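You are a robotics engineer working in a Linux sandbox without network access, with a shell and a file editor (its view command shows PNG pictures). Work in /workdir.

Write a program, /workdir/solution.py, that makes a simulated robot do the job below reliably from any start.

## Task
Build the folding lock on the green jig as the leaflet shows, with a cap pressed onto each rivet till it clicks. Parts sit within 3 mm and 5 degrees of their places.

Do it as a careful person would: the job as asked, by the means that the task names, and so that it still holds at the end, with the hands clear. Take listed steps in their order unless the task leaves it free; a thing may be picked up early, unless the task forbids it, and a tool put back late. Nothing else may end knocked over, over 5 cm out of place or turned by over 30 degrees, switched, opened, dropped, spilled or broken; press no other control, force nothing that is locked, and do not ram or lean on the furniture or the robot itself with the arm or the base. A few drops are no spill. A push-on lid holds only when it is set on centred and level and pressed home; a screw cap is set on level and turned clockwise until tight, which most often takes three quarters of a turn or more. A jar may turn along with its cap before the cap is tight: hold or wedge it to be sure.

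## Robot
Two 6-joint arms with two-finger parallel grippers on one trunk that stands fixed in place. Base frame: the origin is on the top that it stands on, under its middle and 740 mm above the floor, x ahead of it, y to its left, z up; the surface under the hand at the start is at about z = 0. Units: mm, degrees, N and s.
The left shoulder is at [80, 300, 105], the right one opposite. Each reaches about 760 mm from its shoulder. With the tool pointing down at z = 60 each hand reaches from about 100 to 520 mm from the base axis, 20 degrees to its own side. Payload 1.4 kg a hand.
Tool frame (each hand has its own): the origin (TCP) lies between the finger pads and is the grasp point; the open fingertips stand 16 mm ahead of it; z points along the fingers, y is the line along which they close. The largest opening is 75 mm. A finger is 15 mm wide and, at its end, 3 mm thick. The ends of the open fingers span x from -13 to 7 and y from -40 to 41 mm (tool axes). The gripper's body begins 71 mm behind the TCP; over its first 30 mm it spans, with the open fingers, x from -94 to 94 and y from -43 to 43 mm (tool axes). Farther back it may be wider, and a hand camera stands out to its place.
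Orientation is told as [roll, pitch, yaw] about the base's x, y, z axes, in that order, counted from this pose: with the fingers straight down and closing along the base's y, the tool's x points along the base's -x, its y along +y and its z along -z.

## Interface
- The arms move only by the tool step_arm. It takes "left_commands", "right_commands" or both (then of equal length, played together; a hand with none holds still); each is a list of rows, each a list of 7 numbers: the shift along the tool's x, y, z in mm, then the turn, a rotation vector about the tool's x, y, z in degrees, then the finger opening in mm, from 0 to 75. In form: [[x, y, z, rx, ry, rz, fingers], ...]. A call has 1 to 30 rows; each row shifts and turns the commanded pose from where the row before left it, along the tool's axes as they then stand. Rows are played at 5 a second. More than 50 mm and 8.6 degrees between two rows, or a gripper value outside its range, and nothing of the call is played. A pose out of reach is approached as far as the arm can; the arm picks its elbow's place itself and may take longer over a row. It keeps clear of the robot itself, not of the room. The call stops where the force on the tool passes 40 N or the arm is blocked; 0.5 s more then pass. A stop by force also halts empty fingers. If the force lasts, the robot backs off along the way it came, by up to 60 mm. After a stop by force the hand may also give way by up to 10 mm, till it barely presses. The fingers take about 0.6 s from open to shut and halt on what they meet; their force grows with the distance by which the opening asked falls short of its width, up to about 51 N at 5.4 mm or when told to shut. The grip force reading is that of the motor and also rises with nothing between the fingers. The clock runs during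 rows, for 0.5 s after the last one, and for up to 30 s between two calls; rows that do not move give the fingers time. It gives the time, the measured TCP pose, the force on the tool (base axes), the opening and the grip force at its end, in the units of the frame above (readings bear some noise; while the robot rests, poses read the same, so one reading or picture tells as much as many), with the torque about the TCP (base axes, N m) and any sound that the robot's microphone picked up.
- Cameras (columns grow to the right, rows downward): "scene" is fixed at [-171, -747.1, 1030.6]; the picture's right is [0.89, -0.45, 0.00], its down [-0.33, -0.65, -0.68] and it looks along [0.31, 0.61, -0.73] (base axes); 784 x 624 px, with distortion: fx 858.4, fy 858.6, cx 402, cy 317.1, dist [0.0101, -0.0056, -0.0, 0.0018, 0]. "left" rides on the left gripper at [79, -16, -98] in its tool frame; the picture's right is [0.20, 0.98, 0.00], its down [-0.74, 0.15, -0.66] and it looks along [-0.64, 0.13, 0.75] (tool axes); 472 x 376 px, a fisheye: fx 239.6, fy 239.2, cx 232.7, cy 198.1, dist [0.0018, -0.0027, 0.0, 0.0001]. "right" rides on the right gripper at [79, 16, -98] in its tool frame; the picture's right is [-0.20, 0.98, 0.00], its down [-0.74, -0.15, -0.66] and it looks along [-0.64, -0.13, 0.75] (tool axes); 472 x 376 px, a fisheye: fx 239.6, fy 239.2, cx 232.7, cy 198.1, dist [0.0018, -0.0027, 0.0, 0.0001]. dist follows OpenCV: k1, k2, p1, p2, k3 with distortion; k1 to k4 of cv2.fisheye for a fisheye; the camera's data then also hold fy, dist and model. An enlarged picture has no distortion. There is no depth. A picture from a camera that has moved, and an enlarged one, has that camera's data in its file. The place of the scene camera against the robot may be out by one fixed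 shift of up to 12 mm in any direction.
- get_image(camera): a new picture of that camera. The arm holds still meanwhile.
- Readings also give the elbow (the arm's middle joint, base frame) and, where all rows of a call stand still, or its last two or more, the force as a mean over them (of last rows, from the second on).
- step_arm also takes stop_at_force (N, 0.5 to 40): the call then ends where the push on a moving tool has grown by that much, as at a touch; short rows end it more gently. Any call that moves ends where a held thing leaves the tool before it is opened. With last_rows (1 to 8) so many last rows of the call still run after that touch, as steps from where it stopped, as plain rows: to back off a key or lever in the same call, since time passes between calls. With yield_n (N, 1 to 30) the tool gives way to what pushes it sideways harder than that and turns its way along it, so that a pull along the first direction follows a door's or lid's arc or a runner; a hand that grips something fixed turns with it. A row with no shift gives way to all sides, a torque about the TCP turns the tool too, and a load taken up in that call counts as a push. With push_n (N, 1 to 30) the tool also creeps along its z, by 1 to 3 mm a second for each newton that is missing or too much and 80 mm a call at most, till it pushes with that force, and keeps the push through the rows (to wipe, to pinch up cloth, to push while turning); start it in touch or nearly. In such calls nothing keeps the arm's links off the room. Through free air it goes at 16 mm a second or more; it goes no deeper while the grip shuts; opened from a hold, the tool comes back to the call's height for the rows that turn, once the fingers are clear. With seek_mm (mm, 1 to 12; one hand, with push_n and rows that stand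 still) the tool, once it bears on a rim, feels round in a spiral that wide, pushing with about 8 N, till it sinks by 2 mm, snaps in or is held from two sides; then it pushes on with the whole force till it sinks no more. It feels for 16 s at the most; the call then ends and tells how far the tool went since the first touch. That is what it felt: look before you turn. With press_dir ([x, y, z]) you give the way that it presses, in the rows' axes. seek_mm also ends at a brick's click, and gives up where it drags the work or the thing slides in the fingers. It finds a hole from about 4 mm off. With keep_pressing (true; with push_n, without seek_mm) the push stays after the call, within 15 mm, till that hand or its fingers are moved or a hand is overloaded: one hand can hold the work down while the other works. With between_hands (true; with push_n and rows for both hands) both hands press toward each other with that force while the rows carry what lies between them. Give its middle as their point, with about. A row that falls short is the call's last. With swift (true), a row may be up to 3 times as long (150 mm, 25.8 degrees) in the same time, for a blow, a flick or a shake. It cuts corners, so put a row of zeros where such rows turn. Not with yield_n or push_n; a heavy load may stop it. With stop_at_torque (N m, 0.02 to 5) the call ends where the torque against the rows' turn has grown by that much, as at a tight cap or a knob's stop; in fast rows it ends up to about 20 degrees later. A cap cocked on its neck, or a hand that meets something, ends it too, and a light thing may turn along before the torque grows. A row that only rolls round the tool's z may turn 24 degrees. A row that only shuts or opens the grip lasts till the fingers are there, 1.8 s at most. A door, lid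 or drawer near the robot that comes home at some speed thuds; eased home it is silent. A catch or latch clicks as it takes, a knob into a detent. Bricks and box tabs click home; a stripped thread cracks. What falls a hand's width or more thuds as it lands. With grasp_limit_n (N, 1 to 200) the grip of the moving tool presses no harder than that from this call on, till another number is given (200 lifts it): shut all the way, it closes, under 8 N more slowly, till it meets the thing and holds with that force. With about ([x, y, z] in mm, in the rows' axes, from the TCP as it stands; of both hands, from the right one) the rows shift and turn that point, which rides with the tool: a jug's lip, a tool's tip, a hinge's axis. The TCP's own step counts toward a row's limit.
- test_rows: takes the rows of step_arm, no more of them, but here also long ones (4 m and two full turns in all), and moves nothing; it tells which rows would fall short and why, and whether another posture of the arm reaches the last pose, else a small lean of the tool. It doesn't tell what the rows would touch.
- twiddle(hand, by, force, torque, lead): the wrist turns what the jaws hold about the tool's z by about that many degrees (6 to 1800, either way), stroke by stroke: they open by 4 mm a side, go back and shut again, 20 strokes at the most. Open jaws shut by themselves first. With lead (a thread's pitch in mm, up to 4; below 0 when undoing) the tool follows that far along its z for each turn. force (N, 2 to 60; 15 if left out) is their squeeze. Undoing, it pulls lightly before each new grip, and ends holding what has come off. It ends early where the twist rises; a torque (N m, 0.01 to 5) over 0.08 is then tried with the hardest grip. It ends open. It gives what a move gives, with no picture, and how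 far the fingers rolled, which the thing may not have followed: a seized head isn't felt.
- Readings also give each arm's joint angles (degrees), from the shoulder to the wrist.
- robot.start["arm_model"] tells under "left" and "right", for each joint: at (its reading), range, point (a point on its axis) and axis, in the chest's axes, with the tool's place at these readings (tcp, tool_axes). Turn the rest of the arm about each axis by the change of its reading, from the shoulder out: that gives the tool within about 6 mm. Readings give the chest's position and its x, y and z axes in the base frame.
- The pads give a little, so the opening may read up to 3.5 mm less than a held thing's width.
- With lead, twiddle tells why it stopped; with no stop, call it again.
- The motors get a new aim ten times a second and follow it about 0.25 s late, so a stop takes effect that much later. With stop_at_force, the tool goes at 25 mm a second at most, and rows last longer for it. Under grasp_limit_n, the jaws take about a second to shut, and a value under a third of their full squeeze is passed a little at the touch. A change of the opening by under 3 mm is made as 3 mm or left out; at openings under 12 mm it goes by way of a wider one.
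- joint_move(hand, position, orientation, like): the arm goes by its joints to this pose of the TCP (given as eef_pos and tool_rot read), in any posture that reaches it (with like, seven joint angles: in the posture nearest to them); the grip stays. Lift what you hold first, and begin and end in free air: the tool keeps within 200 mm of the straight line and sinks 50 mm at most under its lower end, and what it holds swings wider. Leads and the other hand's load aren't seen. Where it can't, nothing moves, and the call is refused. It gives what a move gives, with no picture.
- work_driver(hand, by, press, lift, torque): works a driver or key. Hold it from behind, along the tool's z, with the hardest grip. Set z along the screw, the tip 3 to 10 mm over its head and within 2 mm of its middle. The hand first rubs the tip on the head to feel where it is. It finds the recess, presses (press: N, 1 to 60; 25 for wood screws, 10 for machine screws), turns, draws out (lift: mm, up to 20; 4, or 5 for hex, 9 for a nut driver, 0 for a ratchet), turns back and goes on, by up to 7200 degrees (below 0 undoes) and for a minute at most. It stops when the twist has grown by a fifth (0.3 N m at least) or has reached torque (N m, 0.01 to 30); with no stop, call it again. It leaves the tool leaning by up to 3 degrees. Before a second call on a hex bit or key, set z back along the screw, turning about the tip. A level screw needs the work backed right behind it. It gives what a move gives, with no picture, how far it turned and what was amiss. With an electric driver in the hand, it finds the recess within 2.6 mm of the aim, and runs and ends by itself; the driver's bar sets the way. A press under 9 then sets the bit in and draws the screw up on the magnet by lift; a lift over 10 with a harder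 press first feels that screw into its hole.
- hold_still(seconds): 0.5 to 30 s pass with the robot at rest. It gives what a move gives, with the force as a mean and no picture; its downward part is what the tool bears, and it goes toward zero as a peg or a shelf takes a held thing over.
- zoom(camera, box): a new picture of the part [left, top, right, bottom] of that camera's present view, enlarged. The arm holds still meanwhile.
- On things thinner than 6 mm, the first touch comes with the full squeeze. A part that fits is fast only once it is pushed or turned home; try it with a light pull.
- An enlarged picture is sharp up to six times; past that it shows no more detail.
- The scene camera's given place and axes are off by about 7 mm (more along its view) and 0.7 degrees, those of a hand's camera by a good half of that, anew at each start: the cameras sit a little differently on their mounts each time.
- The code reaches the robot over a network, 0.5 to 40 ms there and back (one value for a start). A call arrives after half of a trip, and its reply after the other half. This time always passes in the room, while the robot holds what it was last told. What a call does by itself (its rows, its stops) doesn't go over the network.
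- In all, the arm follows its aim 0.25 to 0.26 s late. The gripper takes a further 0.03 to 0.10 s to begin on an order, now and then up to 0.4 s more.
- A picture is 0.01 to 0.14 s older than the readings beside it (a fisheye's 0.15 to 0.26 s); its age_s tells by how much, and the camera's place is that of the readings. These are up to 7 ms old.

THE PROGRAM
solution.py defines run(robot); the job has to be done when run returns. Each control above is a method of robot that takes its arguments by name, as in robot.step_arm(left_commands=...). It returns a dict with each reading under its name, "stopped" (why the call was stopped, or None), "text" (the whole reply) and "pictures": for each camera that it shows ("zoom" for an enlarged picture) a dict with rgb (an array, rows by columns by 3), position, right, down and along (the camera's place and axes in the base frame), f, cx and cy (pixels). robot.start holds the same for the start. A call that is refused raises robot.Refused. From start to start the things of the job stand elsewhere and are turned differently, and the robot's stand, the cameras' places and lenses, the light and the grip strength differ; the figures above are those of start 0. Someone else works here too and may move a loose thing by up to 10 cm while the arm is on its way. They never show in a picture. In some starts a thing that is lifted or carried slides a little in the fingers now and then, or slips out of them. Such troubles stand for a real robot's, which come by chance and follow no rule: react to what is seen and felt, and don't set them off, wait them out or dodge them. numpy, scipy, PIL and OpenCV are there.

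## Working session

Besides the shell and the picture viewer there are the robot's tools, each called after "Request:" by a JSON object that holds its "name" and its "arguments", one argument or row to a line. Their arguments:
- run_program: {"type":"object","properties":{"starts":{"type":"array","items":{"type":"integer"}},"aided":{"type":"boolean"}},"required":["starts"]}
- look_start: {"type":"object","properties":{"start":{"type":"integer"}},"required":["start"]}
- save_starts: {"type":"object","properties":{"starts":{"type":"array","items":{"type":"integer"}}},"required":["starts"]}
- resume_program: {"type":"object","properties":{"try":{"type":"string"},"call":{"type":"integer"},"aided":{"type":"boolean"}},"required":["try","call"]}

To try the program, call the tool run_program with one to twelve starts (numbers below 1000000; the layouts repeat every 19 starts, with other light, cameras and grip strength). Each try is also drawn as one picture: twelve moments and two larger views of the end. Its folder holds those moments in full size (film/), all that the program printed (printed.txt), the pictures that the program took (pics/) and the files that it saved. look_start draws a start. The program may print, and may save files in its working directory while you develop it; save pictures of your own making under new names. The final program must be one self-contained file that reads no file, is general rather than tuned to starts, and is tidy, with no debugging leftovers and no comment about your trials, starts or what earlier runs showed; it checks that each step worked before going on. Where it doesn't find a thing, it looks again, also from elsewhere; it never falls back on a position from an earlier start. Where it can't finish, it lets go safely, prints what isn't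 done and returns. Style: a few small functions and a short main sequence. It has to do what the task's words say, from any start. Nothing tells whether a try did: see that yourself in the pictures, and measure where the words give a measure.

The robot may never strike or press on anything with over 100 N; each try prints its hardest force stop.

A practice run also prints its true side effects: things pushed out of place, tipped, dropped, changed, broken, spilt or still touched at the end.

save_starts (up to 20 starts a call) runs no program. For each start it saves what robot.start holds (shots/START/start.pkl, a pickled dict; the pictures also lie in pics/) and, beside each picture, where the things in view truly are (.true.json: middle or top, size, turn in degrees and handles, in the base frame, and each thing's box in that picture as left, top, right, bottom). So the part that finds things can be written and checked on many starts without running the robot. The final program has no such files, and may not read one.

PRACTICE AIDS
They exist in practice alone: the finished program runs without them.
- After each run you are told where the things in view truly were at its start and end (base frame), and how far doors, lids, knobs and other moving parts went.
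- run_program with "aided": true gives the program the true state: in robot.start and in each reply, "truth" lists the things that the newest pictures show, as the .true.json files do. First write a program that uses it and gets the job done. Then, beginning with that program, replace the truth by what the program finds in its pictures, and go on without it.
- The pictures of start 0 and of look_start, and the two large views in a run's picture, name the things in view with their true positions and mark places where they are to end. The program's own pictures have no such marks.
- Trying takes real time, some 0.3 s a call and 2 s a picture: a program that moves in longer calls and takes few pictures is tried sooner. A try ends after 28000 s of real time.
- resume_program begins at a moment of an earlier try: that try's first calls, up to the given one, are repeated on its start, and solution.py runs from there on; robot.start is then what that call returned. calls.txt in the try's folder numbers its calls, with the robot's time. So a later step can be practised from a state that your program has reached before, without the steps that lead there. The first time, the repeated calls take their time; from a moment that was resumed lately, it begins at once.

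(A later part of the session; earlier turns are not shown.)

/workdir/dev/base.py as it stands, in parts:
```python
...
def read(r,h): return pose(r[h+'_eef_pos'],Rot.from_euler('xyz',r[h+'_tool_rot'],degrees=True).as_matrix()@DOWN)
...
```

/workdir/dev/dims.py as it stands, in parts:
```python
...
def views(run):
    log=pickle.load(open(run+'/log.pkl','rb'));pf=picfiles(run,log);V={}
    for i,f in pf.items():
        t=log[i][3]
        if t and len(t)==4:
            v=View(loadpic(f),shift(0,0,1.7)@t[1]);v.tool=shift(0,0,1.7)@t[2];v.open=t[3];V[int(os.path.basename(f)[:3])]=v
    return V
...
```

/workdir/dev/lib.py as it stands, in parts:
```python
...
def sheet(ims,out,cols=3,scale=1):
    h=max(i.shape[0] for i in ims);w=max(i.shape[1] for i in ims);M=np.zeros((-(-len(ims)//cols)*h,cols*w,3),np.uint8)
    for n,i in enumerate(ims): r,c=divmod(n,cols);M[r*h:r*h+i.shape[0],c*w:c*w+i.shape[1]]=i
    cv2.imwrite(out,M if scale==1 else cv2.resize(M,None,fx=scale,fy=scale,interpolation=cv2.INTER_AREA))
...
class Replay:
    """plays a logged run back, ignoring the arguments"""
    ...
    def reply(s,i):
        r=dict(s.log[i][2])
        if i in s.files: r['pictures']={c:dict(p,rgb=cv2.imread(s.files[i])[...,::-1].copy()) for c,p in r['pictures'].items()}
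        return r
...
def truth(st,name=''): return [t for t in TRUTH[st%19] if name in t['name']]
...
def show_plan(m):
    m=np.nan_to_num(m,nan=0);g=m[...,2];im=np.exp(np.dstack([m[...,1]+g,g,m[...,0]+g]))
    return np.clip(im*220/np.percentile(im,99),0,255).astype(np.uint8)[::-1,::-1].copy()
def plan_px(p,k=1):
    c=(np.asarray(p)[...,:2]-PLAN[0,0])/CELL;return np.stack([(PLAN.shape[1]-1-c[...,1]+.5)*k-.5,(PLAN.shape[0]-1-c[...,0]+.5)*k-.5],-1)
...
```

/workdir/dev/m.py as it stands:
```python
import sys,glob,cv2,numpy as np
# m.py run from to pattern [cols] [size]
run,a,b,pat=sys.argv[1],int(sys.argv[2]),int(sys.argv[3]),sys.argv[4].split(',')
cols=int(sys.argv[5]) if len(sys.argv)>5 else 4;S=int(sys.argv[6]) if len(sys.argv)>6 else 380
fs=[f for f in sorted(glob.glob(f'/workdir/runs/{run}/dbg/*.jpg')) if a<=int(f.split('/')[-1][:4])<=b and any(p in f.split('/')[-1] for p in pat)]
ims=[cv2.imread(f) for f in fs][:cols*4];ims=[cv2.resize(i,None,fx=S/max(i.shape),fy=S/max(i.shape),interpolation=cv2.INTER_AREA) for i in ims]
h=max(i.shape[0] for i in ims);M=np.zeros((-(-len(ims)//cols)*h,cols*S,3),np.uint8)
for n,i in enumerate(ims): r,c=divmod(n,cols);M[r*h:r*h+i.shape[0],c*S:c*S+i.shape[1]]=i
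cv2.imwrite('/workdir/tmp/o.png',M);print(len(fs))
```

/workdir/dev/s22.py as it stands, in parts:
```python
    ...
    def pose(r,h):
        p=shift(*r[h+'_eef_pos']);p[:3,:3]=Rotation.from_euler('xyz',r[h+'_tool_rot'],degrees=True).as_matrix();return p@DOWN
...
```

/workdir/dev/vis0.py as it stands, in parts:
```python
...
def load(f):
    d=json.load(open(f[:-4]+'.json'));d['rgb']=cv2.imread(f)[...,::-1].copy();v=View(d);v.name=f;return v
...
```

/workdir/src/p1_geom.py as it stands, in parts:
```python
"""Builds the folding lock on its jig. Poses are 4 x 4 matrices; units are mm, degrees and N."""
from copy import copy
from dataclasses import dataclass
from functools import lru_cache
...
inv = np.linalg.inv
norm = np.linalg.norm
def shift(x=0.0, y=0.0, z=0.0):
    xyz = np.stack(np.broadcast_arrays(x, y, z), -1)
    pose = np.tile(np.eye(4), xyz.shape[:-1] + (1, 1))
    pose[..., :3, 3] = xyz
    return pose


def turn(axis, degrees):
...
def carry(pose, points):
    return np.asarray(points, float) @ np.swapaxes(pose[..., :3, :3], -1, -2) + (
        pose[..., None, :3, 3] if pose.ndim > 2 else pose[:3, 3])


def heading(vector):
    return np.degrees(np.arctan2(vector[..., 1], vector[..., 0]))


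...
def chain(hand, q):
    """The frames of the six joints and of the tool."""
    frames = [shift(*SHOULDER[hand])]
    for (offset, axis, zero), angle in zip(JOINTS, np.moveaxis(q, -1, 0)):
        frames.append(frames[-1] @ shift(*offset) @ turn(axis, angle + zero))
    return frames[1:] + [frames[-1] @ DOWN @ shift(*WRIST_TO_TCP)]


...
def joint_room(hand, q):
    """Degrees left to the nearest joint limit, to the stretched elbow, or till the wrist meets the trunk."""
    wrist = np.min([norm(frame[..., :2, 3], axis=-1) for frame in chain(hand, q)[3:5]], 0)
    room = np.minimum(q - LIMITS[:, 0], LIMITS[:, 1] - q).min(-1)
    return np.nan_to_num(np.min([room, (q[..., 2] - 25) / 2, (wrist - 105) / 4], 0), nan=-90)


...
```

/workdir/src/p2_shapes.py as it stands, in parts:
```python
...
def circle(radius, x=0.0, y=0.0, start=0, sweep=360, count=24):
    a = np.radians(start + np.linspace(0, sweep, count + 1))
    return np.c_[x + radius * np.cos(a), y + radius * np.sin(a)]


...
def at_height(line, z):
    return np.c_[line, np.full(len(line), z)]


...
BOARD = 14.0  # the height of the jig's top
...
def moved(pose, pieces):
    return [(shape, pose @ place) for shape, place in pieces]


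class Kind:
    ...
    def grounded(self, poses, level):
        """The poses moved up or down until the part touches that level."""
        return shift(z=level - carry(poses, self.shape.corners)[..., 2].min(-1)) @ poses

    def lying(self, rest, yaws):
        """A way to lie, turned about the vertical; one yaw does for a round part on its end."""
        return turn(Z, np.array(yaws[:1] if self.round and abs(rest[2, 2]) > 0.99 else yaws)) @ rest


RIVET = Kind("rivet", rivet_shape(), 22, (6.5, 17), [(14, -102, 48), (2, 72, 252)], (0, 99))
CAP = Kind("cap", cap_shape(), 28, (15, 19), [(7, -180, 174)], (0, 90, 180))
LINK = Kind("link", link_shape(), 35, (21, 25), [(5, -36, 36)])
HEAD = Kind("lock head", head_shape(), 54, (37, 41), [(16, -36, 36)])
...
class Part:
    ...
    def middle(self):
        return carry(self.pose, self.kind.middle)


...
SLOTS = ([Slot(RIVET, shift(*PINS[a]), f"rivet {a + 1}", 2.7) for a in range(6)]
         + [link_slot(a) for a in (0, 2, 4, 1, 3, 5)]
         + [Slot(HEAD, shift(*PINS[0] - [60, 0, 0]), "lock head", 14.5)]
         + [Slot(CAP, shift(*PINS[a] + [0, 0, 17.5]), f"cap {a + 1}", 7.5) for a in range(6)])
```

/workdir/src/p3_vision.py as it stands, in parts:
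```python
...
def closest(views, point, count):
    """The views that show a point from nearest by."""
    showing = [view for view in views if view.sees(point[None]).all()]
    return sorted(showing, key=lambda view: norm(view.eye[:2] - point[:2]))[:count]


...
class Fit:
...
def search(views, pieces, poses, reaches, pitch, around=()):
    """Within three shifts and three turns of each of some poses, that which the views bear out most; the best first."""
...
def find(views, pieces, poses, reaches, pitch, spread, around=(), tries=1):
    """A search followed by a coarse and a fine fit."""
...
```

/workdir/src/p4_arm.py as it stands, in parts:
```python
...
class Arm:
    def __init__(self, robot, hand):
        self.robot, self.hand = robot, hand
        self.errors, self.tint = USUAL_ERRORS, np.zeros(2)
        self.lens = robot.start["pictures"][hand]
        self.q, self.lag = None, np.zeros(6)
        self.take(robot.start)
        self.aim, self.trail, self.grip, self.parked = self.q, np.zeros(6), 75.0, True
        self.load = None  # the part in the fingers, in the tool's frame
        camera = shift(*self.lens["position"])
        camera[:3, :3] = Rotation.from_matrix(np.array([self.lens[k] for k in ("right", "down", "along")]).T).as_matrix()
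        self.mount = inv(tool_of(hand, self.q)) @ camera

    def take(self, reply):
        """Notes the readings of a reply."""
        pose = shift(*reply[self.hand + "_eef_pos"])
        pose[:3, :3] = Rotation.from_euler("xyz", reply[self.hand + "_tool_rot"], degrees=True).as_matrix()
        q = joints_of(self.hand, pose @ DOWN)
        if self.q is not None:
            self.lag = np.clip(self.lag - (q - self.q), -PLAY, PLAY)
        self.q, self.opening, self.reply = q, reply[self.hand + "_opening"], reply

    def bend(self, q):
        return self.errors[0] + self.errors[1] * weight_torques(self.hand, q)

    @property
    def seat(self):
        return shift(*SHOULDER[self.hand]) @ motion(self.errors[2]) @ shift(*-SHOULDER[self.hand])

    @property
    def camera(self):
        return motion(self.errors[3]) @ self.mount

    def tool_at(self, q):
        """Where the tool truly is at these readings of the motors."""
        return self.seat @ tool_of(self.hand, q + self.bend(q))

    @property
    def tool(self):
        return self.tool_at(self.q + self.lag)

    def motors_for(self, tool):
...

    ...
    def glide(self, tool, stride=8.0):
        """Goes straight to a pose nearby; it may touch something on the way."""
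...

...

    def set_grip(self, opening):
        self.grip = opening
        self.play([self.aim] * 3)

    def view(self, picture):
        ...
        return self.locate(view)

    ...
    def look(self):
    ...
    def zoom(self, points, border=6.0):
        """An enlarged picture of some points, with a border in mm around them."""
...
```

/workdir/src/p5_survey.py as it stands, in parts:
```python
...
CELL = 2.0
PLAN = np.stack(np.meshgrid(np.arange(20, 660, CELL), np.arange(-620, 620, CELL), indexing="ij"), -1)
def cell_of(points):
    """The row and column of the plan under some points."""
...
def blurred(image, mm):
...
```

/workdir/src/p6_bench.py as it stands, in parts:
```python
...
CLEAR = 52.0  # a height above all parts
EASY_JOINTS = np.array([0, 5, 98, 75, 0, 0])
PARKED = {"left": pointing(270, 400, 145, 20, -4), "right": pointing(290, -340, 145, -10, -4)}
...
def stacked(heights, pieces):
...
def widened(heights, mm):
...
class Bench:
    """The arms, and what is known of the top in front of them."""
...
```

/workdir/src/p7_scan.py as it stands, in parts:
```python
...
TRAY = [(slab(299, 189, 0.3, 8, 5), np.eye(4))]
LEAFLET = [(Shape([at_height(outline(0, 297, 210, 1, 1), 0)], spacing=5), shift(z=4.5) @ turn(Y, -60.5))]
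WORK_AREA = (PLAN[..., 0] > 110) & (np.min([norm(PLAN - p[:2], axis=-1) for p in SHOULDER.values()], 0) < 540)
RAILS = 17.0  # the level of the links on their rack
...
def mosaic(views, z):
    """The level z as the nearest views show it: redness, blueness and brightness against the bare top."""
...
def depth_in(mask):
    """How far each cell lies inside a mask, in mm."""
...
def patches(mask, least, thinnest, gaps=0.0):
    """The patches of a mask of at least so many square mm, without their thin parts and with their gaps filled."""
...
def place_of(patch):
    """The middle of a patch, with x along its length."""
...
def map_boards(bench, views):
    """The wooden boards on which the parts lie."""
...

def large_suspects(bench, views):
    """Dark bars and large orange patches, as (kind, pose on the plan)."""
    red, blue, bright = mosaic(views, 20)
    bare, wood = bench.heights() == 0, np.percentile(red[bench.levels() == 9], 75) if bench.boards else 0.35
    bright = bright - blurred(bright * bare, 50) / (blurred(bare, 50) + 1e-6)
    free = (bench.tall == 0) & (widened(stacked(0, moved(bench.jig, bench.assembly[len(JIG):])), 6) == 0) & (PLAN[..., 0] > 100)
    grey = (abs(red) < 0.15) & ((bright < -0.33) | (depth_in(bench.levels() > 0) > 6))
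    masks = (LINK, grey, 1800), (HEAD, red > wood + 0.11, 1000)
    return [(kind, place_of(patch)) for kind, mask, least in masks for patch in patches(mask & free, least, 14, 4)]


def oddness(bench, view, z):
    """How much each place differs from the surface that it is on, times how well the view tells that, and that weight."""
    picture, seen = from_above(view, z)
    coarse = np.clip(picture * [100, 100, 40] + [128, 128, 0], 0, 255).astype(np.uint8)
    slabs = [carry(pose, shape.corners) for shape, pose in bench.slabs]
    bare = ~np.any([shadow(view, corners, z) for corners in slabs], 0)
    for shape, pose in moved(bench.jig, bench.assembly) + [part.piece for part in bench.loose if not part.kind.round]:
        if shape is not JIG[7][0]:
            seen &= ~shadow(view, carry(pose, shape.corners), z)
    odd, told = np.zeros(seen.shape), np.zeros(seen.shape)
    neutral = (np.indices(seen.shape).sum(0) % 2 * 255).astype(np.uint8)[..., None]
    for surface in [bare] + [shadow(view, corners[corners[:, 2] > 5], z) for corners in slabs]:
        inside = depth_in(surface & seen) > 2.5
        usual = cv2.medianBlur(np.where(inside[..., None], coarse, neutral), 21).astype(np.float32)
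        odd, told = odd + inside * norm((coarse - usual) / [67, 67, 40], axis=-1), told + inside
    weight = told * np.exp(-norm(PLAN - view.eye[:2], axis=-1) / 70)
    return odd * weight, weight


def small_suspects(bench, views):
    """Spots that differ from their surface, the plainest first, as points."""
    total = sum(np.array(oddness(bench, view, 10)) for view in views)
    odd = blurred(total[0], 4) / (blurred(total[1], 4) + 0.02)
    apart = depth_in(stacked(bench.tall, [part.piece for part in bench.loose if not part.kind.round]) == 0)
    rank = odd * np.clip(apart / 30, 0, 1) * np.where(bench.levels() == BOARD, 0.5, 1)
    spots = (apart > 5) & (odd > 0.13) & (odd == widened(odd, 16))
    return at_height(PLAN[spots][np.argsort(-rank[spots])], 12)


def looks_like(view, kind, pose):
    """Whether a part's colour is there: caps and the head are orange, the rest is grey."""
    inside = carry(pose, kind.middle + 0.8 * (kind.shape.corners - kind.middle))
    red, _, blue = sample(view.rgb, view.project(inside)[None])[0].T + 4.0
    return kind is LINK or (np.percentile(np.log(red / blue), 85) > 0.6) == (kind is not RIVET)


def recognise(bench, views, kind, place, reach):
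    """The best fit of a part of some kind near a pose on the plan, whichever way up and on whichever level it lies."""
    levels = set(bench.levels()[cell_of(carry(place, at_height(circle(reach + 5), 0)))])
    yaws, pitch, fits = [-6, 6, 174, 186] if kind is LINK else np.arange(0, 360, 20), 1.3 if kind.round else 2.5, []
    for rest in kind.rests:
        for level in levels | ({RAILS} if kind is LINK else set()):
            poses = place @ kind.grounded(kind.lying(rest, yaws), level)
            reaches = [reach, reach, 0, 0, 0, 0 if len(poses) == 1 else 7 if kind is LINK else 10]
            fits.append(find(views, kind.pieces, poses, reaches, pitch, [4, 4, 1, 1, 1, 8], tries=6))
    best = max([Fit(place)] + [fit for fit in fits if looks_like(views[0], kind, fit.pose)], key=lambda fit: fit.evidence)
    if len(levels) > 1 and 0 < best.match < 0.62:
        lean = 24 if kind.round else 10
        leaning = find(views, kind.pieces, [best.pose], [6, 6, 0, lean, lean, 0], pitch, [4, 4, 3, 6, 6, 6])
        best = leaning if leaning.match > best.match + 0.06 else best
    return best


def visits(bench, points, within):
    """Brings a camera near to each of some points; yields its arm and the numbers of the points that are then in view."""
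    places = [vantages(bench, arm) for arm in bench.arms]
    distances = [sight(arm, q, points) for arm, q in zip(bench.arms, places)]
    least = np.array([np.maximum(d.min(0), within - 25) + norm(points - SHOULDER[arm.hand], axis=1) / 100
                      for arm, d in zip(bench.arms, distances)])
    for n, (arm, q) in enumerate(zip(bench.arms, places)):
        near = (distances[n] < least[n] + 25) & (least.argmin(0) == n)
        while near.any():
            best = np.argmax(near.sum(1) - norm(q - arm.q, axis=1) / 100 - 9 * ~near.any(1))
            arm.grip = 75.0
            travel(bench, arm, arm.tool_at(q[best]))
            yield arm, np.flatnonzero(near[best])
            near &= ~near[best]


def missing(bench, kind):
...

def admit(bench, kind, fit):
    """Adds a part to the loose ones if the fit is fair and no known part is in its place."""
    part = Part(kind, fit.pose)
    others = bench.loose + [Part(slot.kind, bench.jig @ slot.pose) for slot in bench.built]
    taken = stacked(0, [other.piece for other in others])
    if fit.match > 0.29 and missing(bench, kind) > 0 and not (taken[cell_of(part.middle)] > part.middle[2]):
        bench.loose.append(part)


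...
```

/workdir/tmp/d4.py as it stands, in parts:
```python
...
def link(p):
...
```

```bash
cd /workdir; python3 - <<'E'
import pickle
L=pickle.load(open('runs/019_start49/log.pkl','rb'))
for i in range(432,449):
    n,k,r,_=L[i];h='right' if i>435 else 'left'
    print(i,n,r.get(h+'_eef_pos'),r.get(h+'_tool_rot'),r.get(h+'_opening'),r.get(h+'_contact_force'),[ (t['centre'],t['yaw'],t['tilt']) for t in r.get('truth',[]) if 'link' in t['name'] and 'jig' not in t['name'] and t['centre'][2]<12])
E
python3 dev/m.py 019_start49 431 446 exam,hold 4 380; ls runs/019_start49/pics | sed -n '1,3p'; ls runs/019_start49/film
```

```text
432 step_arm [176.0, 8.1, 32.1] [-2.0, -2.5, -88.3] 23.0 [0.6, -0.6, 0.1] []
433 step_arm [175.7, 9.1, 23.1] [-2.0, -2.5, -88.3] 23.0 [0.3, 1.0, 0.7] [([185.0, 16.0, 5.0], 89.0, 1)]
434 step_arm [176.1, 9.0, 23.0] [-2.0, -2.6, -88.2] 35.1 [0.1, 0.0, -0.4] [([185.0, 15.0, 4.0], 89.0, 0)]
435 step_arm [176.3, 9.6, 66.1] [-2.1, -2.1, -88.3] 35.1 [0.0, -1.1, -0.1] [([185.0, 15.0, 4.0], 89.0, 0)]
436 step_arm [296.1, -346.1, 149.0] [-1.1, -4.1, -3.6] 21.4 [0.4, 0.4, -0.7] [([185.0, 15.0, 4.0], 89.0, 0)]
437 step_arm [186.5, 24.2, 68.6] [0.2, -1.3, 96.1] 74.9 [-0.3, -0.8, 1.0] [([185.0, 15.0, 4.0], 89.0, 0)]
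438 zoom None None None None [([185.0, 15.0, 4.0], 89.0, 0)]
439 step_arm [186.5, 24.4, 68.3] [0.2, -1.3, 96.2] 35.1 [-0.9, -1.6, -0.7] [([185.0, 15.0, 4.0], 89.0, 0)]
440 step_arm [187.3, 26.3, 33.2] [-0.1, -0.8, 96.0] 35.1 [-0.6, -2.7, -0.8] [([185.0, 15.0, 4.0], 89.0, 0)]
441 step_arm [186.3, 26.0, 33.0] [-0.1, -0.7, 96.1] 35.1 [2.4, 4.6, 0.6] [([185.0, 15.0, 4.0], 89.0, 0)]
442 step_arm [186.7, 24.0, 31.0] [-0.5, -0.3, 95.8] 35.1 [-1.7, -3.6, -1.1] [([185.0, 15.0, 4.0], 89.0, 0)]
443 step_arm [184.8, 24.3, 31.0] [-0.2, -0.4, 95.9] 35.1 [0.1, -0.7, 0.0] [([185.0, 15.0, 4.0], 89.0, 0)]
444 step_arm [186.4, 27.5, 28.1] [-0.5, -1.1, 95.9] 35.1 [-0.6, 0.6, 0.1] [([185.0, 15.0, 4.0], 89.0, 0)]
445 step_arm [185.7, 27.1, 26.7] [-0.5, -1.1, 95.9] 0.0 [0.9, 0.5, 0.5] [([186.0, 15.0, 4.0], 89.0, 0)]
446 step_arm [185.7, 27.0, 26.7] [-0.6, -1.1, 96.0] 12.1 [0.3, -1.4, -0.1] [([186.0, 15.0, 4.0], 89.0, 0)]
447 step_arm [186.4, 26.6, 79.4] [-0.5, -0.8, 96.0] 12.1 [0.5, 0.7, -0.9] [([186.0, 15.0, 4.0], 89.0, 0)]
448 step_arm [390.8, -341.0, 127.7] [8.9, 25.2, 105.1] 74.9 [1.2, 0.3, 1.0] [([186.0, 15.0, 4.0], 89.0, 0)]
2
000_left.json
000_left.png
000_right.json
00_0s.png
01_39s.png
02_66s.png
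03_105s.png
04_144s.png
05_211s.png
06_270s.png
07_379s.png
08_468s.png
09_648s.png
10_763s.png
11_883s.png
```

View /workdir/runs/019_start49/film.png

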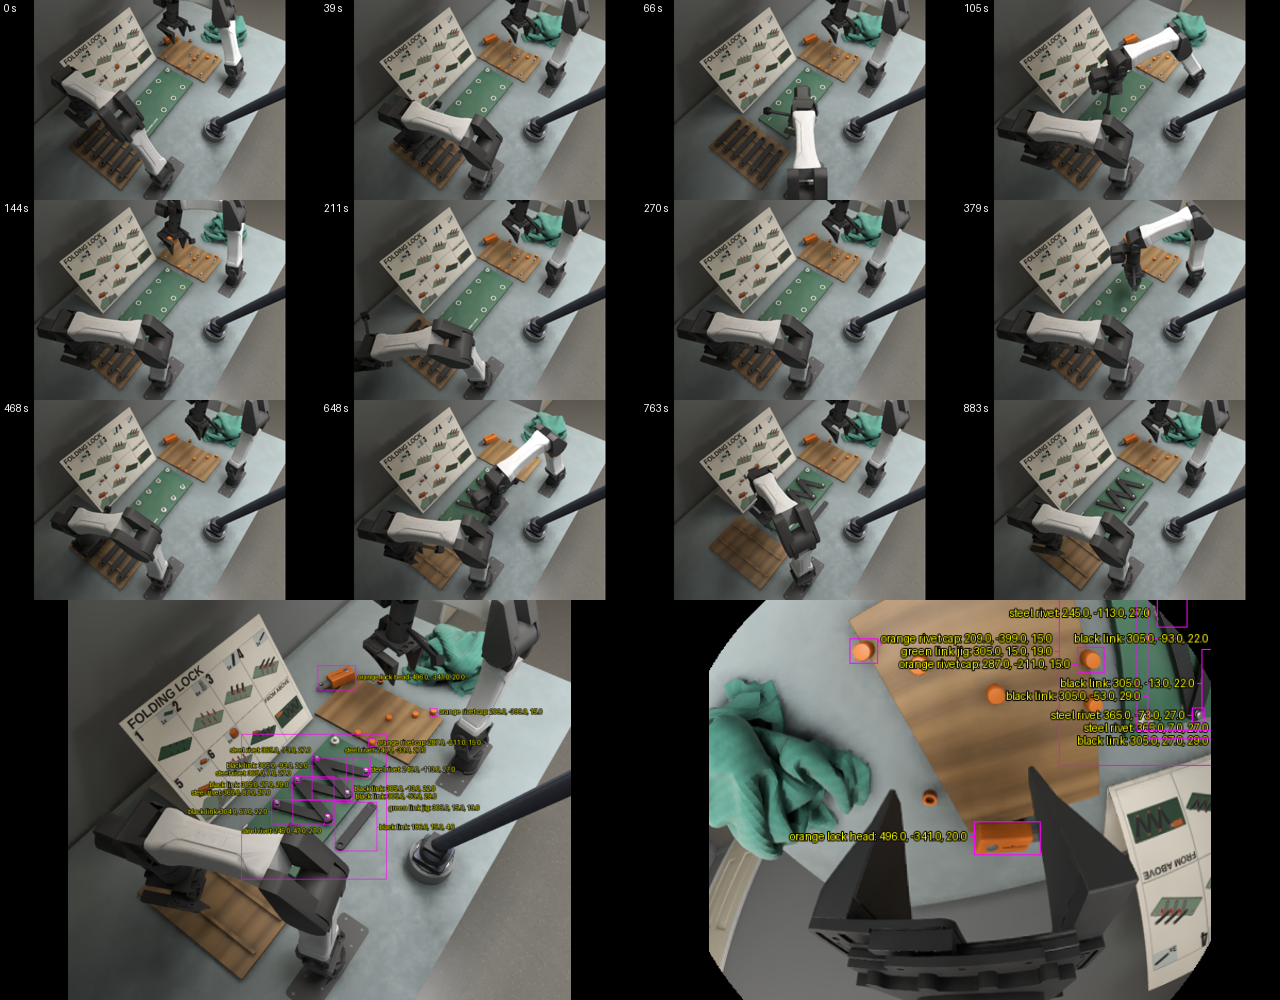

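```bash
cd /workdir; cat dev/lib.py dev/s22.py; ls runs/019_start49/pics | sed -n '7,14p'; ls runs/019_start49/pics | wc -l; sed -n '448,452p' runs/019_start49/calls.txt | cut -c1-150; du -sh runs; df -h . | tail -1
```

```text
import sys,os,json,glob,pickle,time
import numpy as np
np.set_printoptions(precision=2,suppress=True,linewidth=190)
for _f in sorted(glob.glob('/workdir/src/p*.py')): exec(compile(open(_f).read(),_f,'exec'))
def loadpic(f):
    d=json.load(open(f[:-4]+'.json'));d['rgb']=cv2.imread(f)[...,::-1].copy();return d
def picpose(p):
    T=shift(*p['position']);U,_,V=np.linalg.svd(np.array([p['right'],p['down'],p['along']]).T);T[:3,:3]=U@V;return T
def picfiles(run,log):
    fs=sorted([f for f in glob.glob(run+'/pics/*.png') if not os.path.basename(f).startswith('000')],key=lambda f:int(os.path.basename(f).split('_')[0]))
    idx=[i for i,l in enumerate(log) if l[0] in('get_image','zoom')]
    return dict(zip(idx,fs))
def overlay(view,items,k=2,gain=None,text=''):
    im=view.rgb[...,::-1].astype(np.float32);g=gain or min(3,230/np.percentile(im,99));im=cv2.resize(np.clip(im*g,0,255).astype(np.uint8),None,fx=k,fy=k,interpolation=cv2.INTER_CUBIC)
    for (pieces,pose,around),col in zip(items,[(0,255,255),(255,0,255),(255,255,0),(0,0,255)]*9):
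        e=Edges(view,pieces,pose,around)
        for u in view.project(carry(pose,e.points)): cv2.circle(im,tuple(int(x) for x in np.rint(((u+.5)*k-.5)*8)),5 if k>1 else 4,col,-1,cv2.LINE_AA,3)
    for i,t in enumerate(text.split('\n')): cv2.putText(im,t,(4,14+14*i),0,.45,(255,255,255),1)
    return im
def sheet(ims,out,cols=3,scale=1):
    h=max(i.shape[0] for i in ims);w=max(i.shape[1] for i in ims);M=np.zeros((-(-len(ims)//cols)*h,cols*w,3),np.uint8)
    for n,i in enumerate(ims): r,c=divmod(n,cols);M[r*h:r*h+i.shape[0],c*w:c*w+i.shape[1]]=i
    cv2.imwrite(out,M if scale==1 else cv2.resize(M,None,fx=scale,fy=scale,interpolation=cv2.INTER_AREA))
I4=np.eye(4)
class Replay:
    """plays a logged run back, ignoring the arguments"""
    class Refused(Exception): pass
    def __init__(s,run):
        s.log=pickle.load(open(run+'/log.pkl','rb'));s.files=picfiles(run,s.log);s.i=0;s.run=run
        s.start=dict(s.log[0][2]);s.start['pictures']={c:dict(p,rgb=cv2.imread(f'{run}/pics/000_{c}.png')[...,::-1].copy()) for c,p in s.start['pictures'].items()}
    def reply(s,i):
        r=dict(s.log[i][2])
        if i in s.files: r['pictures']={c:dict(p,rgb=cv2.imread(s.files[i])[...,::-1].copy()) for c,p in r['pictures'].items()}
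        return r
    def __getattr__(s,n):
        def f(**k):
            s.i+=1;assert s.log[s.i][0]==n,(s.i,n,s.log[s.i][0]);return s.reply(s.i)
        return f
def rundir(st,first=12):
    return [d for d in sorted(glob.glob(f'/workdir/runs/*_start{st}')) if int(os.path.basename(d)[:3])>=first][0]
def logged_views(run):
    r=Replay(run);arms={h:Arm(r,h) for h in('right','left')};views=[]
    for i,(n,k,rep,tag) in enumerate(r.log[1:],1):
        if n=='step_arm':
            for h in arms:
                if h+'_commands' in k: arms[h].take(rep)
        if n=='get_image': views.append(arms[k['camera']].view(r.reply(i)['pictures'][k['camera']]))
    return r,arms,views
TRUTH=pickle.load(open('/workdir/dev/truth.pkl','rb'))
def truth(st,name=''): return [t for t in TRUTH[st%19] if name in t['name']]
def calibrated(st,first=14):
    r,arms,views=logged_views(rundir(st,first));cal,jig=pickle.load(open(f'/workdir/tmp/cal{st}.pkl','rb'))
    for h,a in arms.items(): a.mount,a.errors=cal[h]
    for v in views: v.arm.locate(v)
    for a in arms.values(): gauge_tint(a,[v for v in views[:14] if v.arm is a])
    b=Bench(r);b.arms=[arms['right'],arms['left']];b.jig=jig
    T=truth(st,'jig')[0];b.W=jig@inv(shift(*T['centre'][:2])@turn(Z,T['yaw']))
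    return b,views
def show_plan(m):
    m=np.nan_to_num(m,nan=0);g=m[...,2];im=np.exp(np.dstack([m[...,1]+g,g,m[...,0]+g]))
    return np.clip(im*220/np.percentile(im,99),0,255).astype(np.uint8)[::-1,::-1].copy()
def plan_px(p,k=1):
    c=(np.asarray(p)[...,:2]-PLAN[0,0])/CELL;return np.stack([(PLAN.shape[1]-1-c[...,1]+.5)*k-.5,(PLAN.shape[0]-1-c[...,0]+.5)*k-.5],-1)
import resource
def rss(): return resource.getrusage(resource.RUSAGE_SELF).ru_maxrss//1024
def loaded(run):
    """bench and all views (with .tag, .i) of a run that saved cal.pkl"""
    r=Replay(run);arms={h:Arm(r,h) for h in('right','left')};views=[];cal,jig=pickle.load(open(run+'/cal.pkl','rb'))
    for h,a in arms.items(): a.mount,a.errors=cal[h]
    for i,(n,k,rep,tag) in enumerate(r.log[1:],1):
        if n=='step_arm':
            for h in arms:
                if h+'_commands' in k: arms[h].take(rep)
        if n in('get_image','zoom'):
            v=arms[k['camera']].view(r.reply(i)['pictures'][k['camera'] if n=='get_image' else 'zoom']);v.tag,v.i=tag,i;views.append(v)
    for a in arms.values(): gauge_tint(a,[v for v in views[:14] if v.arm is a])
    b=Bench(r);b.arms=[arms['right'],arms['left']];b.jig=jig;st=int(run.rstrip('/').split('start')[1])
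    T=truth(st,'jig')[0];b.W=jig@inv(shift(*T['centre'][:2])@turn(Z,T['yaw']))
    return b,views
exec(open('dev/lib.py').read())
def track(run):
    log=pickle.load(open(f'runs/{run}/log.pkl','rb'));out={};cmd={}
    def pose(r,h):
        p=shift(*r[h+'_eef_pos']);p[:3,:3]=Rotation.from_euler('xyz',r[h+'_tool_rot'],degrees=True).as_matrix();return p@DOWN
    for h in('left','right'): cmd[h]=pose(log[0][2],h)
    for i,(n,k,r,tag) in enumerate(log[1:],1):
        if n!='step_arm': continue
        for h in cmd:
            if h+'_commands' in k:
                A=[]
                for row in k[h+'_commands']: cmd[h]=cmd[h]@motion(row);A.append(joints_of(h,cmd[h]))
                if r['stopped']: cmd[h]=pose(r,h)
                out[i]=(h,np.array(A),joints_of(h,pose(r,h)),r)
    return out
if __name__=='__main__':
    T=track(sys.argv[1]);ref=None
    for i in range(int(sys.argv[2]),int(sys.argv[3])):
        if i in T:
            h,A,q,r=T[i]
            if ref is None or i-1 not in T: ref=q;print()
            print(i,len(A),'stroke',(A-A[-1])[np.abs(A-A[-1]).sum(1).argmax()],'aim',A[-1]-ref,'q',q-ref,'e',A[-1]-q,'%.1f'%r['t'])
002_right.json
002_right.png
004_right.json
004_right.png
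007_right.json
007_right.png
010_right.json
010_right.png
444
448 664.1 s step_arm
449 664.2 s get_image
450 667.1 s step_arm
451 667.1 s get_image
452 670.5 s step_arm
1.2G	runs
/dev/vda        252G  2.8G   79G   4% /
```

```bash
cd /workdir; cat >> dev/lib.py <<'E'
_K={k.name:k for k in (RIVET,CAP,LINK,HEAD)}
def at(run,first,last):
    """bench at the last saved state <= first, and the views of the calls first..last"""
    run='/workdir/runs/'+run;r=Replay(run);states,tall,lenses=pickle.load(open(run+'/states.pkl','rb'))
    s=pickle.loads(states[max([c for c in states if c<=first] or [min(states)])]);b=Bench(r)
    for a,d in zip(b.arms,s['arms']): a.errors,a.tint,a.mount=d['errors'],d['tint'],d['mount'];a.load=d['load'] and Part(_K[d['load'][0]],d['load'][1])
    b.jig,b.tall,b.random=s['jig'],tall.astype(np.float32),s['random'];b.boards=[(TRAY[0][0],p) for p in s['boards']]
    b.built=[SLOTS[i] for i in s['built']];b.loose=[Part(_K[k],p) for k,p in s['loose']];arms={a.hand:a for a in b.arms};views=[]
    for i,(n,k,rep,tag) in enumerate(r.log[1:last+1],1):
        if n=='step_arm':
            for h in arms:
                if h+'_commands' in k: arms[h].take(rep)
        if n in('get_image','zoom') and i>=first:
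            v=arms[k['camera']].view(r.reply(i)['pictures'][k['camera'] if n=='get_image' else 'zoom']);v.i,v.zoomed,v.truth=i,n=='zoom',rep.get('truth');views.append(v)
    T=truth(int(run.split('start')[1]),'jig')[0];b.W=b.jig@inv(shift(*T['centre'][:2])@turn(Z,T['yaw']))
    return b,views
E
cat > dev/t1.py <<'E'
exec(open('dev/lib.py').read())
ims=[]
for run,a,c in (('019_start49',447,500),('019_start54',283,377),('019_start54',377,460)):
    b,V=at(run,a,c);V=[v for v in V if not v.zoomed];b.loose=[]
    m=np.dstack(mosaic(V,20));im=show_plan(m)
    for k,p in large_suspects(b,V): cv2.circle(im,tuple(int(x) for x in plan_px(p[:3,3])),6,(0,0,255) if k is HEAD else (255,0,255),1)
    m=np.dstack(mosaic(V,5));im2=show_plan(m)
    for n,p in enumerate(small_suspects(b,V)[:30]): cv2.putText(im2,str(n),tuple(int(x) for x in plan_px(p)),0,.35,(0,255,255),1)
    ims+=[im,im2];print(len(V))
sheet(ims,'tmp/o.png',2,1.25)
E
export OMP_NUM_THREADS=1 OPENBLAS_NUM_THREADS=1; python3 dev/t1.py
```

```text
18
20
20
```

View /workdir/tmp/o.png

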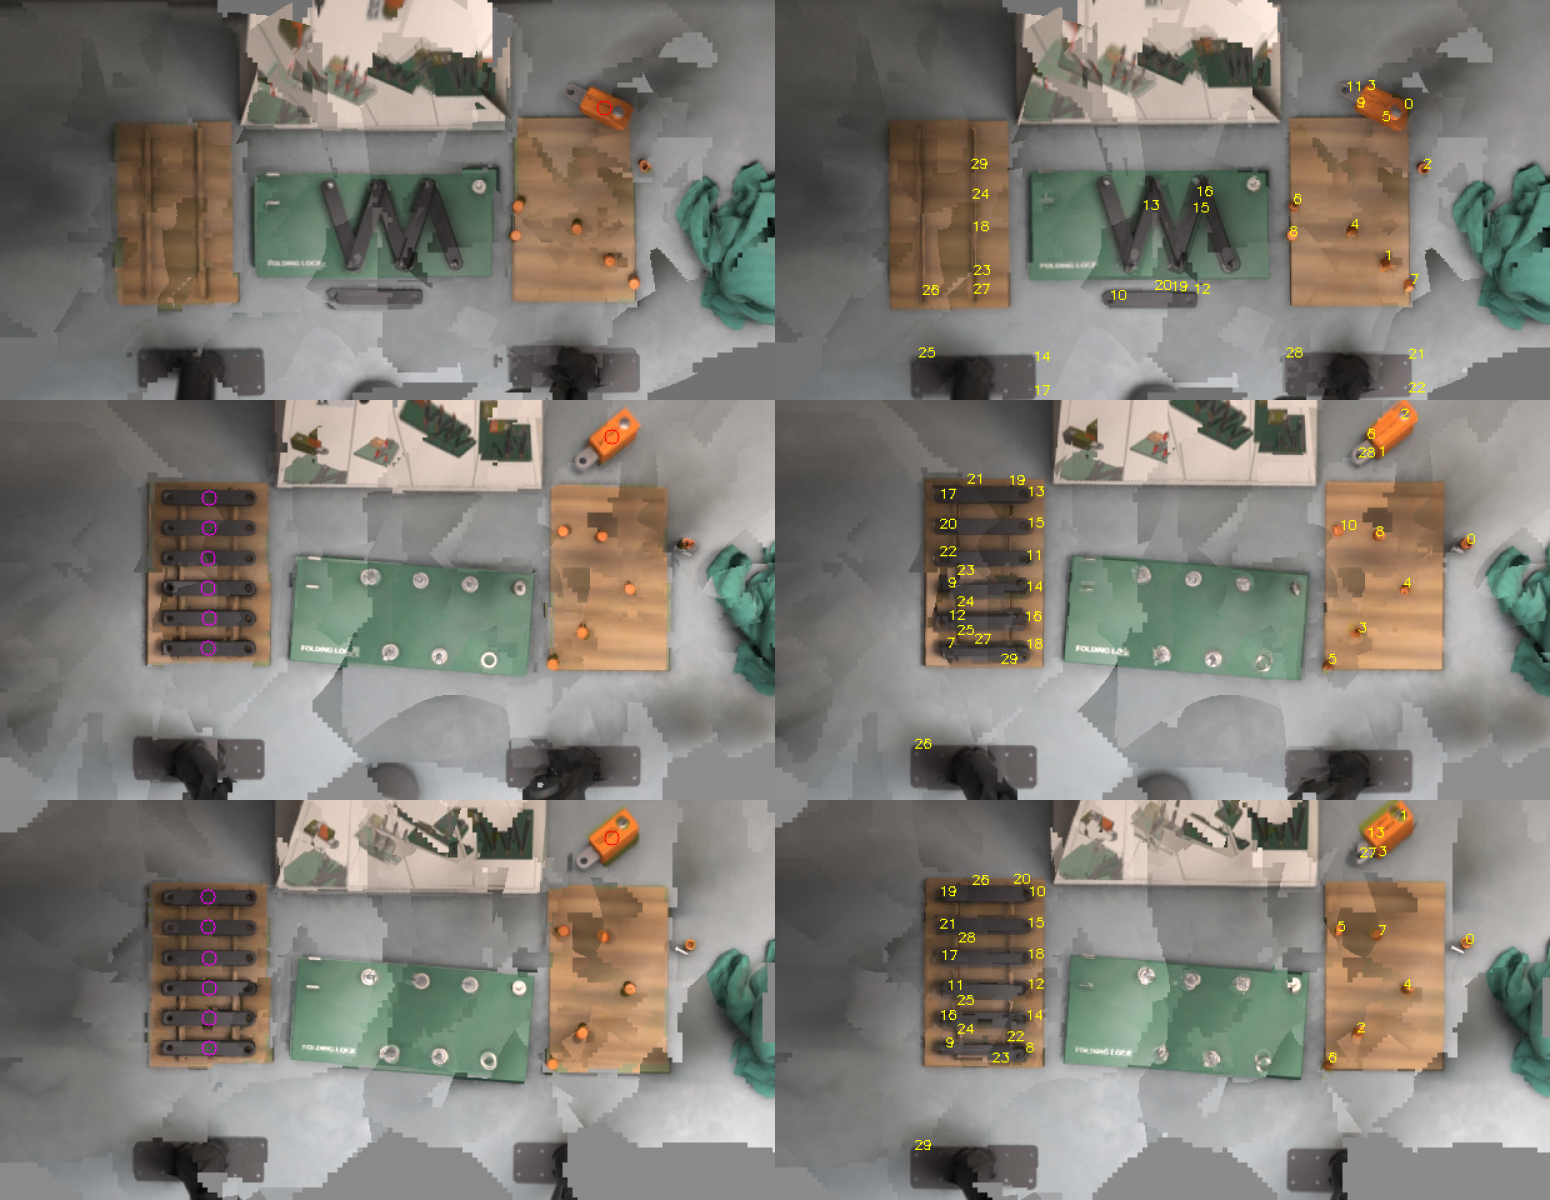

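```bash
cd /workdir; cp -r src tmp/src_v19; python3 - <<'E'
import re
def sub(f,a,b):
    s=open(f).read();assert s.count(a)==1,(f,a,s.count(a));open(f,'w').write(s.replace(a,b))
g='src/p1_geom.py'
sub(g,'''    """Degrees left to the nearest joint limit, to the stretched elbow, or till the wrist meets the trunk."""
    wrist = np.min([norm(frame[..., :2, 3], axis=-1) for frame in chain(hand, q)[3:5]], 0)
''','''    """Degrees left to the nearest joint limit, to the stretched elbow, or till the forearm meets the trunk."""
    elbow, wrist, hand_root = (frame[..., :2, 3] for frame in chain(hand, q)[2:5])
    apart = norm([*np.linspace(elbow, wrist, 4), hand_root], axis=-1).min(0)
''')
sub(g,'(wrist - 105) / 4','(apart - 105) / 4')
sub(g,'from copy import copy\n','from contextlib import suppress\nfrom copy import copy\n')
a='src/p4_arm.py'
sub(a,'''        self.q, self.lag = None, np.zeros(6)
''','''        self.q, self.lag, self.clicked = None, np.zeros(6), False
''')
sub(a,'''        self.q, self.opening, self.reply = q, reply[self.hand + "_opening"], reply
''','''        self.q, self.opening, self.reply = q, reply[self.hand + "_opening"], reply
        self.clicked |= any(sound in str(reply.get("heard")) for sound in ("snap", "click"))
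''')
sub(a,'''    def set_grip(self, opening):''','''    def descend(self, tool):
        """Goes down to a pose until it is there or rests on something."""
        for _ in range(3):
            self.glide(tool, 6)
            short = self.tool[2, 3] - tool[2, 3]
            if short < 0.8:
                break
            self.trail = self.trail + self.motors_for(tool) - self.motors_for(shift(z=min(short, 3)) @ tool)

    def set_grip(self, opening):''')
s='src/p7_scan.py'
sub(s,'0) < 540)','0) < 580)')
t=open(s).read()
i=t.index('def large_suspects');j=t.index('def oddness')
t=t[:i]+'''def peaks(rank, least, apart):
    """The cells in which a map is highest within so many mm, the highest first."""
    cells = np.argwhere((rank > least) & (rank == widened(rank, apart)))
    return tuple(cells[np.argsort(-rank[tuple(cells.T)])].T)


def link_suspects(bench, views):
    """The poses on the plan of bars that are darker or greyer than what lies on both sides of them."""
    red, _, bright = mosaic(views, 16)
    shade, yaws, contrasts = (bright + 1.5 * abs(red)).astype(np.float32), np.arange(0, 180, 10), []
    for yaw in yaws:
        x, y = np.tensordot(turn(Z, -yaw)[:2, :2], (np.indices((81, 81)) - 40) * CELL, 1)
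        zones = ((abs(x) < 75) & (abs(y - middle) < half) for middle, half in ((0, 9), (-21, 4), (21, 4)))
        bar, *sides = (cv2.filter2D(shade, -1, zone / zone.sum()) for zone in zones)
        contrasts.append(np.min(sides, 0) - bar)
    cells = peaks(np.max(contrasts, 0).astype(np.float32) * bench.area, 0.1, 22)
    places = shift(*PLAN[cells].T) @ turn(Z, yaws[np.argmax(contrasts, 0)[cells]])
    built = [bench.jig @ slot.pose for slot in bench.built if slot.kind is LINK]
    return [place for place in places
            if not any(norm(place[:2, 3] - link[:2, 3]) < 25 and abs(place[:3, 0] @ link[:3, 0]) > 0.97 for link in built)]


def head_suspects(bench, views):
    """The poses on the plan of large orange patches."""
    red = mosaic(views, 20)[0]
    wood = np.percentile(red[bench.levels() == 9], 75) if bench.boards else 0.35
    return [place_of(patch) for patch in patches((red > wood + 0.11) & (bench.tall == 0), 1000, 14, 4)]


'''+t[j:]
i=t.index('    apart = depth_in(stacked(bench.tall');j=t.index('def looks_like')
t=t[:i]+'''    on_jig, orange = bench.levels() == BOARD, [slot.piece for slot in bench.built if slot.kind in (CAP, HEAD)]
    odd += blurred(mosaic(views, 30)[0] > 0.4, 4) * on_jig * (widened(stacked(0, moved(bench.jig, orange)), 10) == 0)
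    apart = depth_in(stacked(bench.tall, [part.piece for part in bench.loose if not part.kind.round]) == 0)
    cells = peaks((odd * (apart > 5) * bench.area).astype(np.float32), 0.13, 16)
    rank = (odd * np.clip(apart / 30, 0, 1) * np.where(on_jig, 0.5, 1))[cells]
    return at_height(PLAN[cells][np.argsort(-rank)], 12)


'''+t[j:]
i=t.index('def recognise');j=t.index('def visits')
t=t[:i]+'''def levels_for(bench, kind, place, reach):
    """The levels on which a part could lie near a pose on the plan."""
    ground = stacked(bench.levels(), moved(bench.jig, [slot.piece for slot in bench.built if slot.kind is LINK]))
    levels = set(ground[cell_of(carry(place, at_height(circle(reach + 5), 0)))].round())
    if not kind.round and max(levels) >= BOARD:
        levels |= {BOARD + 4, BOARD + 11, BOARD + 18, BOARD + 25}
    return levels | ({RAILS} if kind is LINK and 9 in levels else set())


def recognise(bench, views, kind, place, reach):
    """The best fit of a part of some kind near a pose on the plan, whichever way up and on whichever level it lies."""
    levels, around = levels_for(bench, kind, place, reach), moved(bench.jig, [slot.piece for slot in bench.built])
    yaws, pitch, fits = [-6, 6, 174, 186] if kind is LINK else np.arange(0, 360, 20), 1.3 if kind.round else 2.5, []
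    for rest in kind.rests:
        for level in levels:
            poses = place @ kind.grounded(kind.lying(rest, yaws), level)
            reaches = [reach, reach, 0, 0, 0, 0 if len(poses) == 1 else 7 if kind is LINK else 10]
            fits.append(find(views, kind.pieces, poses, reaches, pitch, [4, 4, 0.7, 1, 1, 8], around, 6))
    best = max([Fit(place)] + [fit for fit in fits if looks_like(views[0], kind, fit.pose)], key=lambda fit: fit.evidence)
    if (len(levels) > 1 or BOARD in levels) and 0 < best.match < 0.62:
        lean = 24 if kind.round else 10
        leaning = find(views, kind.pieces, [best.pose], [6, 6, 0, lean, lean, 0], pitch, [4, 4, 3, 6, 6, 6], around)
        best = leaning if leaning.match > best.match + 0.06 else best
    return best


'''+t[j:]
i=t.index('def admit')
t=t[:i]+'''def admit(bench, fits, least):
    """Adds parts to the loose ones, the best fit first, if some are missing and no known part is in their place."""
    for kind, fit in sorted(fits, key=lambda f: -f[1].match):
        part, others = Part(kind, fit.pose), bench.loose + [Part(slot.kind, bench.jig @ slot.pose) for slot in bench.built]
        taken = stacked(0, [other.piece for other in others])[cell_of(part.middle)] > part.middle[2]
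        if fit.match > least and missing(bench, kind) > 0 and not taken:
            bench.loose.append(part)


def find_large_parts(bench, views):
    for kind, suspects in ((LINK, link_suspects), (HEAD, head_suspects)):
        if missing(bench, kind) > 0:
            places = suspects(bench, views)[:missing(bench, kind) + 3]
            admit(bench, [(kind, recognise(bench, closest(views, carry(p, [0, 0, 20]), 3), kind, p, 20)) for p in places], 0.3)


def find_small_parts(bench, views):
    """Looks closely at the spots that stand out, and at last at the rings and rivets that should be free."""
    slots = [carry(bench.jig, slot.middle) for slot in SLOTS if slot.kind.round and slot not in bench.built]
    spots, fits = np.vstack([small_suspects(bench, views)[:30], *slots[:6]]), []
    while len(spots) and (wanted := missing(bench, RIVET) + missing(bench, CAP)) > 0:
        batch, spots = spots[:wanted + 2], spots[wanted + 2:]
        for arm, numbers in visits(bench, batch, 120):
            for spot in batch[numbers]:
                view = arm.zoom(spot[None], 26)
                fits += [(kind, recognise(bench, [view], kind, shift(*spot[:2]), 15)) for kind in (RIVET, CAP)]
        admit(bench, fits, 0.42)
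    admit(bench, fits, 0.3)


def scan(bench):
    """Looks the top over, from new places each time, for all parts that are not yet built in."""
    views = [arm.look() for arm, _ in visits(bench, at_height(PLAN[::20, ::20][bench.area[::20, ::20]], 10), 170)]
    bench.loose = []
    map_boards(bench, views)
    find_large_parts(bench, views)
    find_small_parts(bench, views)


'''
w=re.search(r'WORK_AREA = .*\n',t).group(0);t=t.replace(w,'')
open(s,'w').write(t)
b='src/p6_bench.py'
sub(b,'EASY_JOINTS =',w+'EASY_JOINTS =')
sub(b,'''    @property
    def assembly(self):''','''    @property
    def area(self):
        return WORK_AREA & (self.tall == 0)

    @property
    def assembly(self):''')
E
cat > dev/t1.py <<'E'
exec(open('dev/lib.py').read())
for run,a,c in (('019_start49',447,500),('019_start49',500,559),('019_start54',283,377),('019_start54',377,460),('019_start38',60,140),('019_start39',60,140)):
    b,V=at(run,a,c);V=[v for v in V if not v.zoomed][-22:];b.loose=[];map_boards(b,V)
    for x in b.arms: x.load=None
    t=time.time();P=link_suspects(b,V);print(run,len(V),len(P),time.time()-t)
    for p in P[:missing(b,LINK)+3]:
        f=recognise(b,closest(V,carry(p,[0,0,20]),3),LINK,p,20);print('  ',p[:2,3],'%.0f'%heading(p[:3,0]),'%.2f %.0f'%(f.match,f.length),f.pose[:3,3],'%.1f'%(time.time()-t))
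    for p in head_suspects(b,V):
        f=recognise(b,closest(V,carry(p,[0,0,20]),3),HEAD,p,20);print('  H',p[:2,3],'%.2f'%f.match,f.pose[:3,3],'%.1f'%(time.time()-t))
E
export OMP_NUM_THREADS=1 OPENBLAS_NUM_THREADS=1; python3 dev/t1.py; grep -m1 -n scan runs/019_start3[89]/printed.txt
```

```text
019_start49 18 46 1.088993787765503
   [506. 240.] 10 0.00 0 [506. 240.   0.] 1.5
   [360.  88.] 10 0.39 944 [337.51  86.48  13.83] 3.8
   [186.  20.] 90 0.65 1541 [178.68  18.98  -1.29] 4.1
   [ 310. -186.] 0 0.30 1476 [ 298.86 -183.22    8.07] 6.5
  H [ 484.71 -349.73] 0.64 [ 482.92 -348.38    5.26] 8.7
019_start49 20 62 1.0784764289855957
   [ 512. -194.] 100 0.00 0 [ 512. -194.    0.] 1.4
   [186.  14.] 90 0.74 1342 [180.03  20.28  -2.47] 1.7
   [ 248. -108.] 20 0.46 1372 [270.22 -99.74  20.33] 3.4
   [ 310. -186.] 0 0.29 1449 [ 294.9  -183.13   -0.11] 5.5
  H [ 484.75 -346.63] 0.62 [ 481.39 -348.07    6.71] 7.7
019_start54 20 40 1.2028179168701172
   [264. 288.] 90 0.75 1567 [262.29 284.79  16.62] 1.8
   [358. 284.] 90 0.73 1311 [358.06 284.23  16.79] 2.3
   [500. 284.] 90 0.68 1666 [501.74 283.85  17.41] 2.9
   [312. 290.] 90 0.73 1499 [310.09 284.66  16.6 ] 3.5
   [454. 286.] 90 0.67 1620 [453.88 283.98  17.02] 4.1
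   [410. 286.] 90 0.63 1629 [406.47 284.26  17.51] 4.7
   [ 280. -572.] 50 0.00 0 [ 280. -572.    0.] 5.0
   [ 300. -244.] 0 0.36 1165 [ 315.64 -244.67    9.62] 7.1
   [ 380. -460.] 0 0.31 1359 [ 356.22 -466.08    3.18] 7.9
  H [ 598.26 -361.28] 0.73 [ 601.25 -360.51   -0.34] 9.3
019_start54 20 37 1.189784288406372
   [500. 286.] 90 0.76 1519 [501.62 283.67  17.62] 1.8
   [360. 286.] 90 0.71 1435 [358.3  284.41  16.83] 2.4
   [264. 288.] 90 0.72 1273 [262.03 284.98  16.58] 2.9
   [312. 286.] 90 0.67 1400 [310.07 284.71  16.58] 3.5
   [454. 286.] 90 0.70 1587 [453.84 283.87  17.56] 4.1
   [410. 286.] 90 0.68 1659 [406.08 284.14  16.82] 4.7
   [ 288. -560.] 40 0.00 0 [ 288. -560.    0.] 4.9
   [ 300. -244.] 0 0.40 1316 [ 294.33 -239.69   14.54] 7.0
   [ 116. -290.] 160 0.00 0 [ 116. -290.    0.] 7.1
  H [ 596.18 -360.57] 0.69 [ 601.45 -361.51   -0.23] 8.6
019_start38 22 41 1.2294199466705322
   [402. 444.] 90 0.64 1448 [399.25 439.1   15.97] 1.7
   [446. 442.] 90 0.58 1394 [447.77 439.53  17.09] 2.3
   [354. 440.] 90 0.62 1213 [351.3  439.33  16.48] 2.7
   [210. 440.] 90 0.71 1579 [207.56 439.23  16.39] 3.3
   [258. 440.] 90 0.67 1091 [255.76 439.23  17.81] 3.6
   [306. 440.] 90 0.60 1365 [303.47 438.98  16.89] 4.2
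   [454. 108.] 90 0.40 1226 [459.07  83.    -0.79] 5.4
   [526. 340.] 0 0.00 0 [526. 340.   0.] 5.7
   [482. 336.] 0 0.00 0 [482. 336.   0.] 6.4
  H [ 441.93 -180.62] 0.66 [ 439.86 -185.26    7.61] 7.9
019_start39 22 44 1.447256326675415
   [338. 382.] 90 0.68 1598 [336.02 381.24  16.34] 2.0
   [288. 386.] 90 0.61 1407 [288.53 381.21  17.26] 2.6
   [478. 384.] 90 0.66 1666 [480.01 380.81  16.28] 3.1
   [242. 382.] 90 0.65 1339 [238.7  380.05  14.35] 3.6
   [388. 382.] 90 0.65 1567 [383.76 380.8   16.34] 4.0
   [434. 384.] 90 0.64 1558 [431.76 380.85  16.75] 4.5
   [ 256. -470.] 130 0.23 679 [ 238.88 -486.54   -0.14] 4.6
   [ 216. -444.] 150 0.00 0 [ 216. -444.    0.] 4.9
   [ 244. -368.] 0 0.28 1309 [ 246.67 -344.94   -0.18] 5.6
  H [ 460.25 -340.52] 0.62 [ 460.98 -340.54    8.43] 7.6
runs/019_start38/printed.txt:1:[132] scan missing [0, 0, 0, 0] real 244
runs/019_start39/printed.txt:1:[133] scan missing [0, 0, 0, 0] real 243
```

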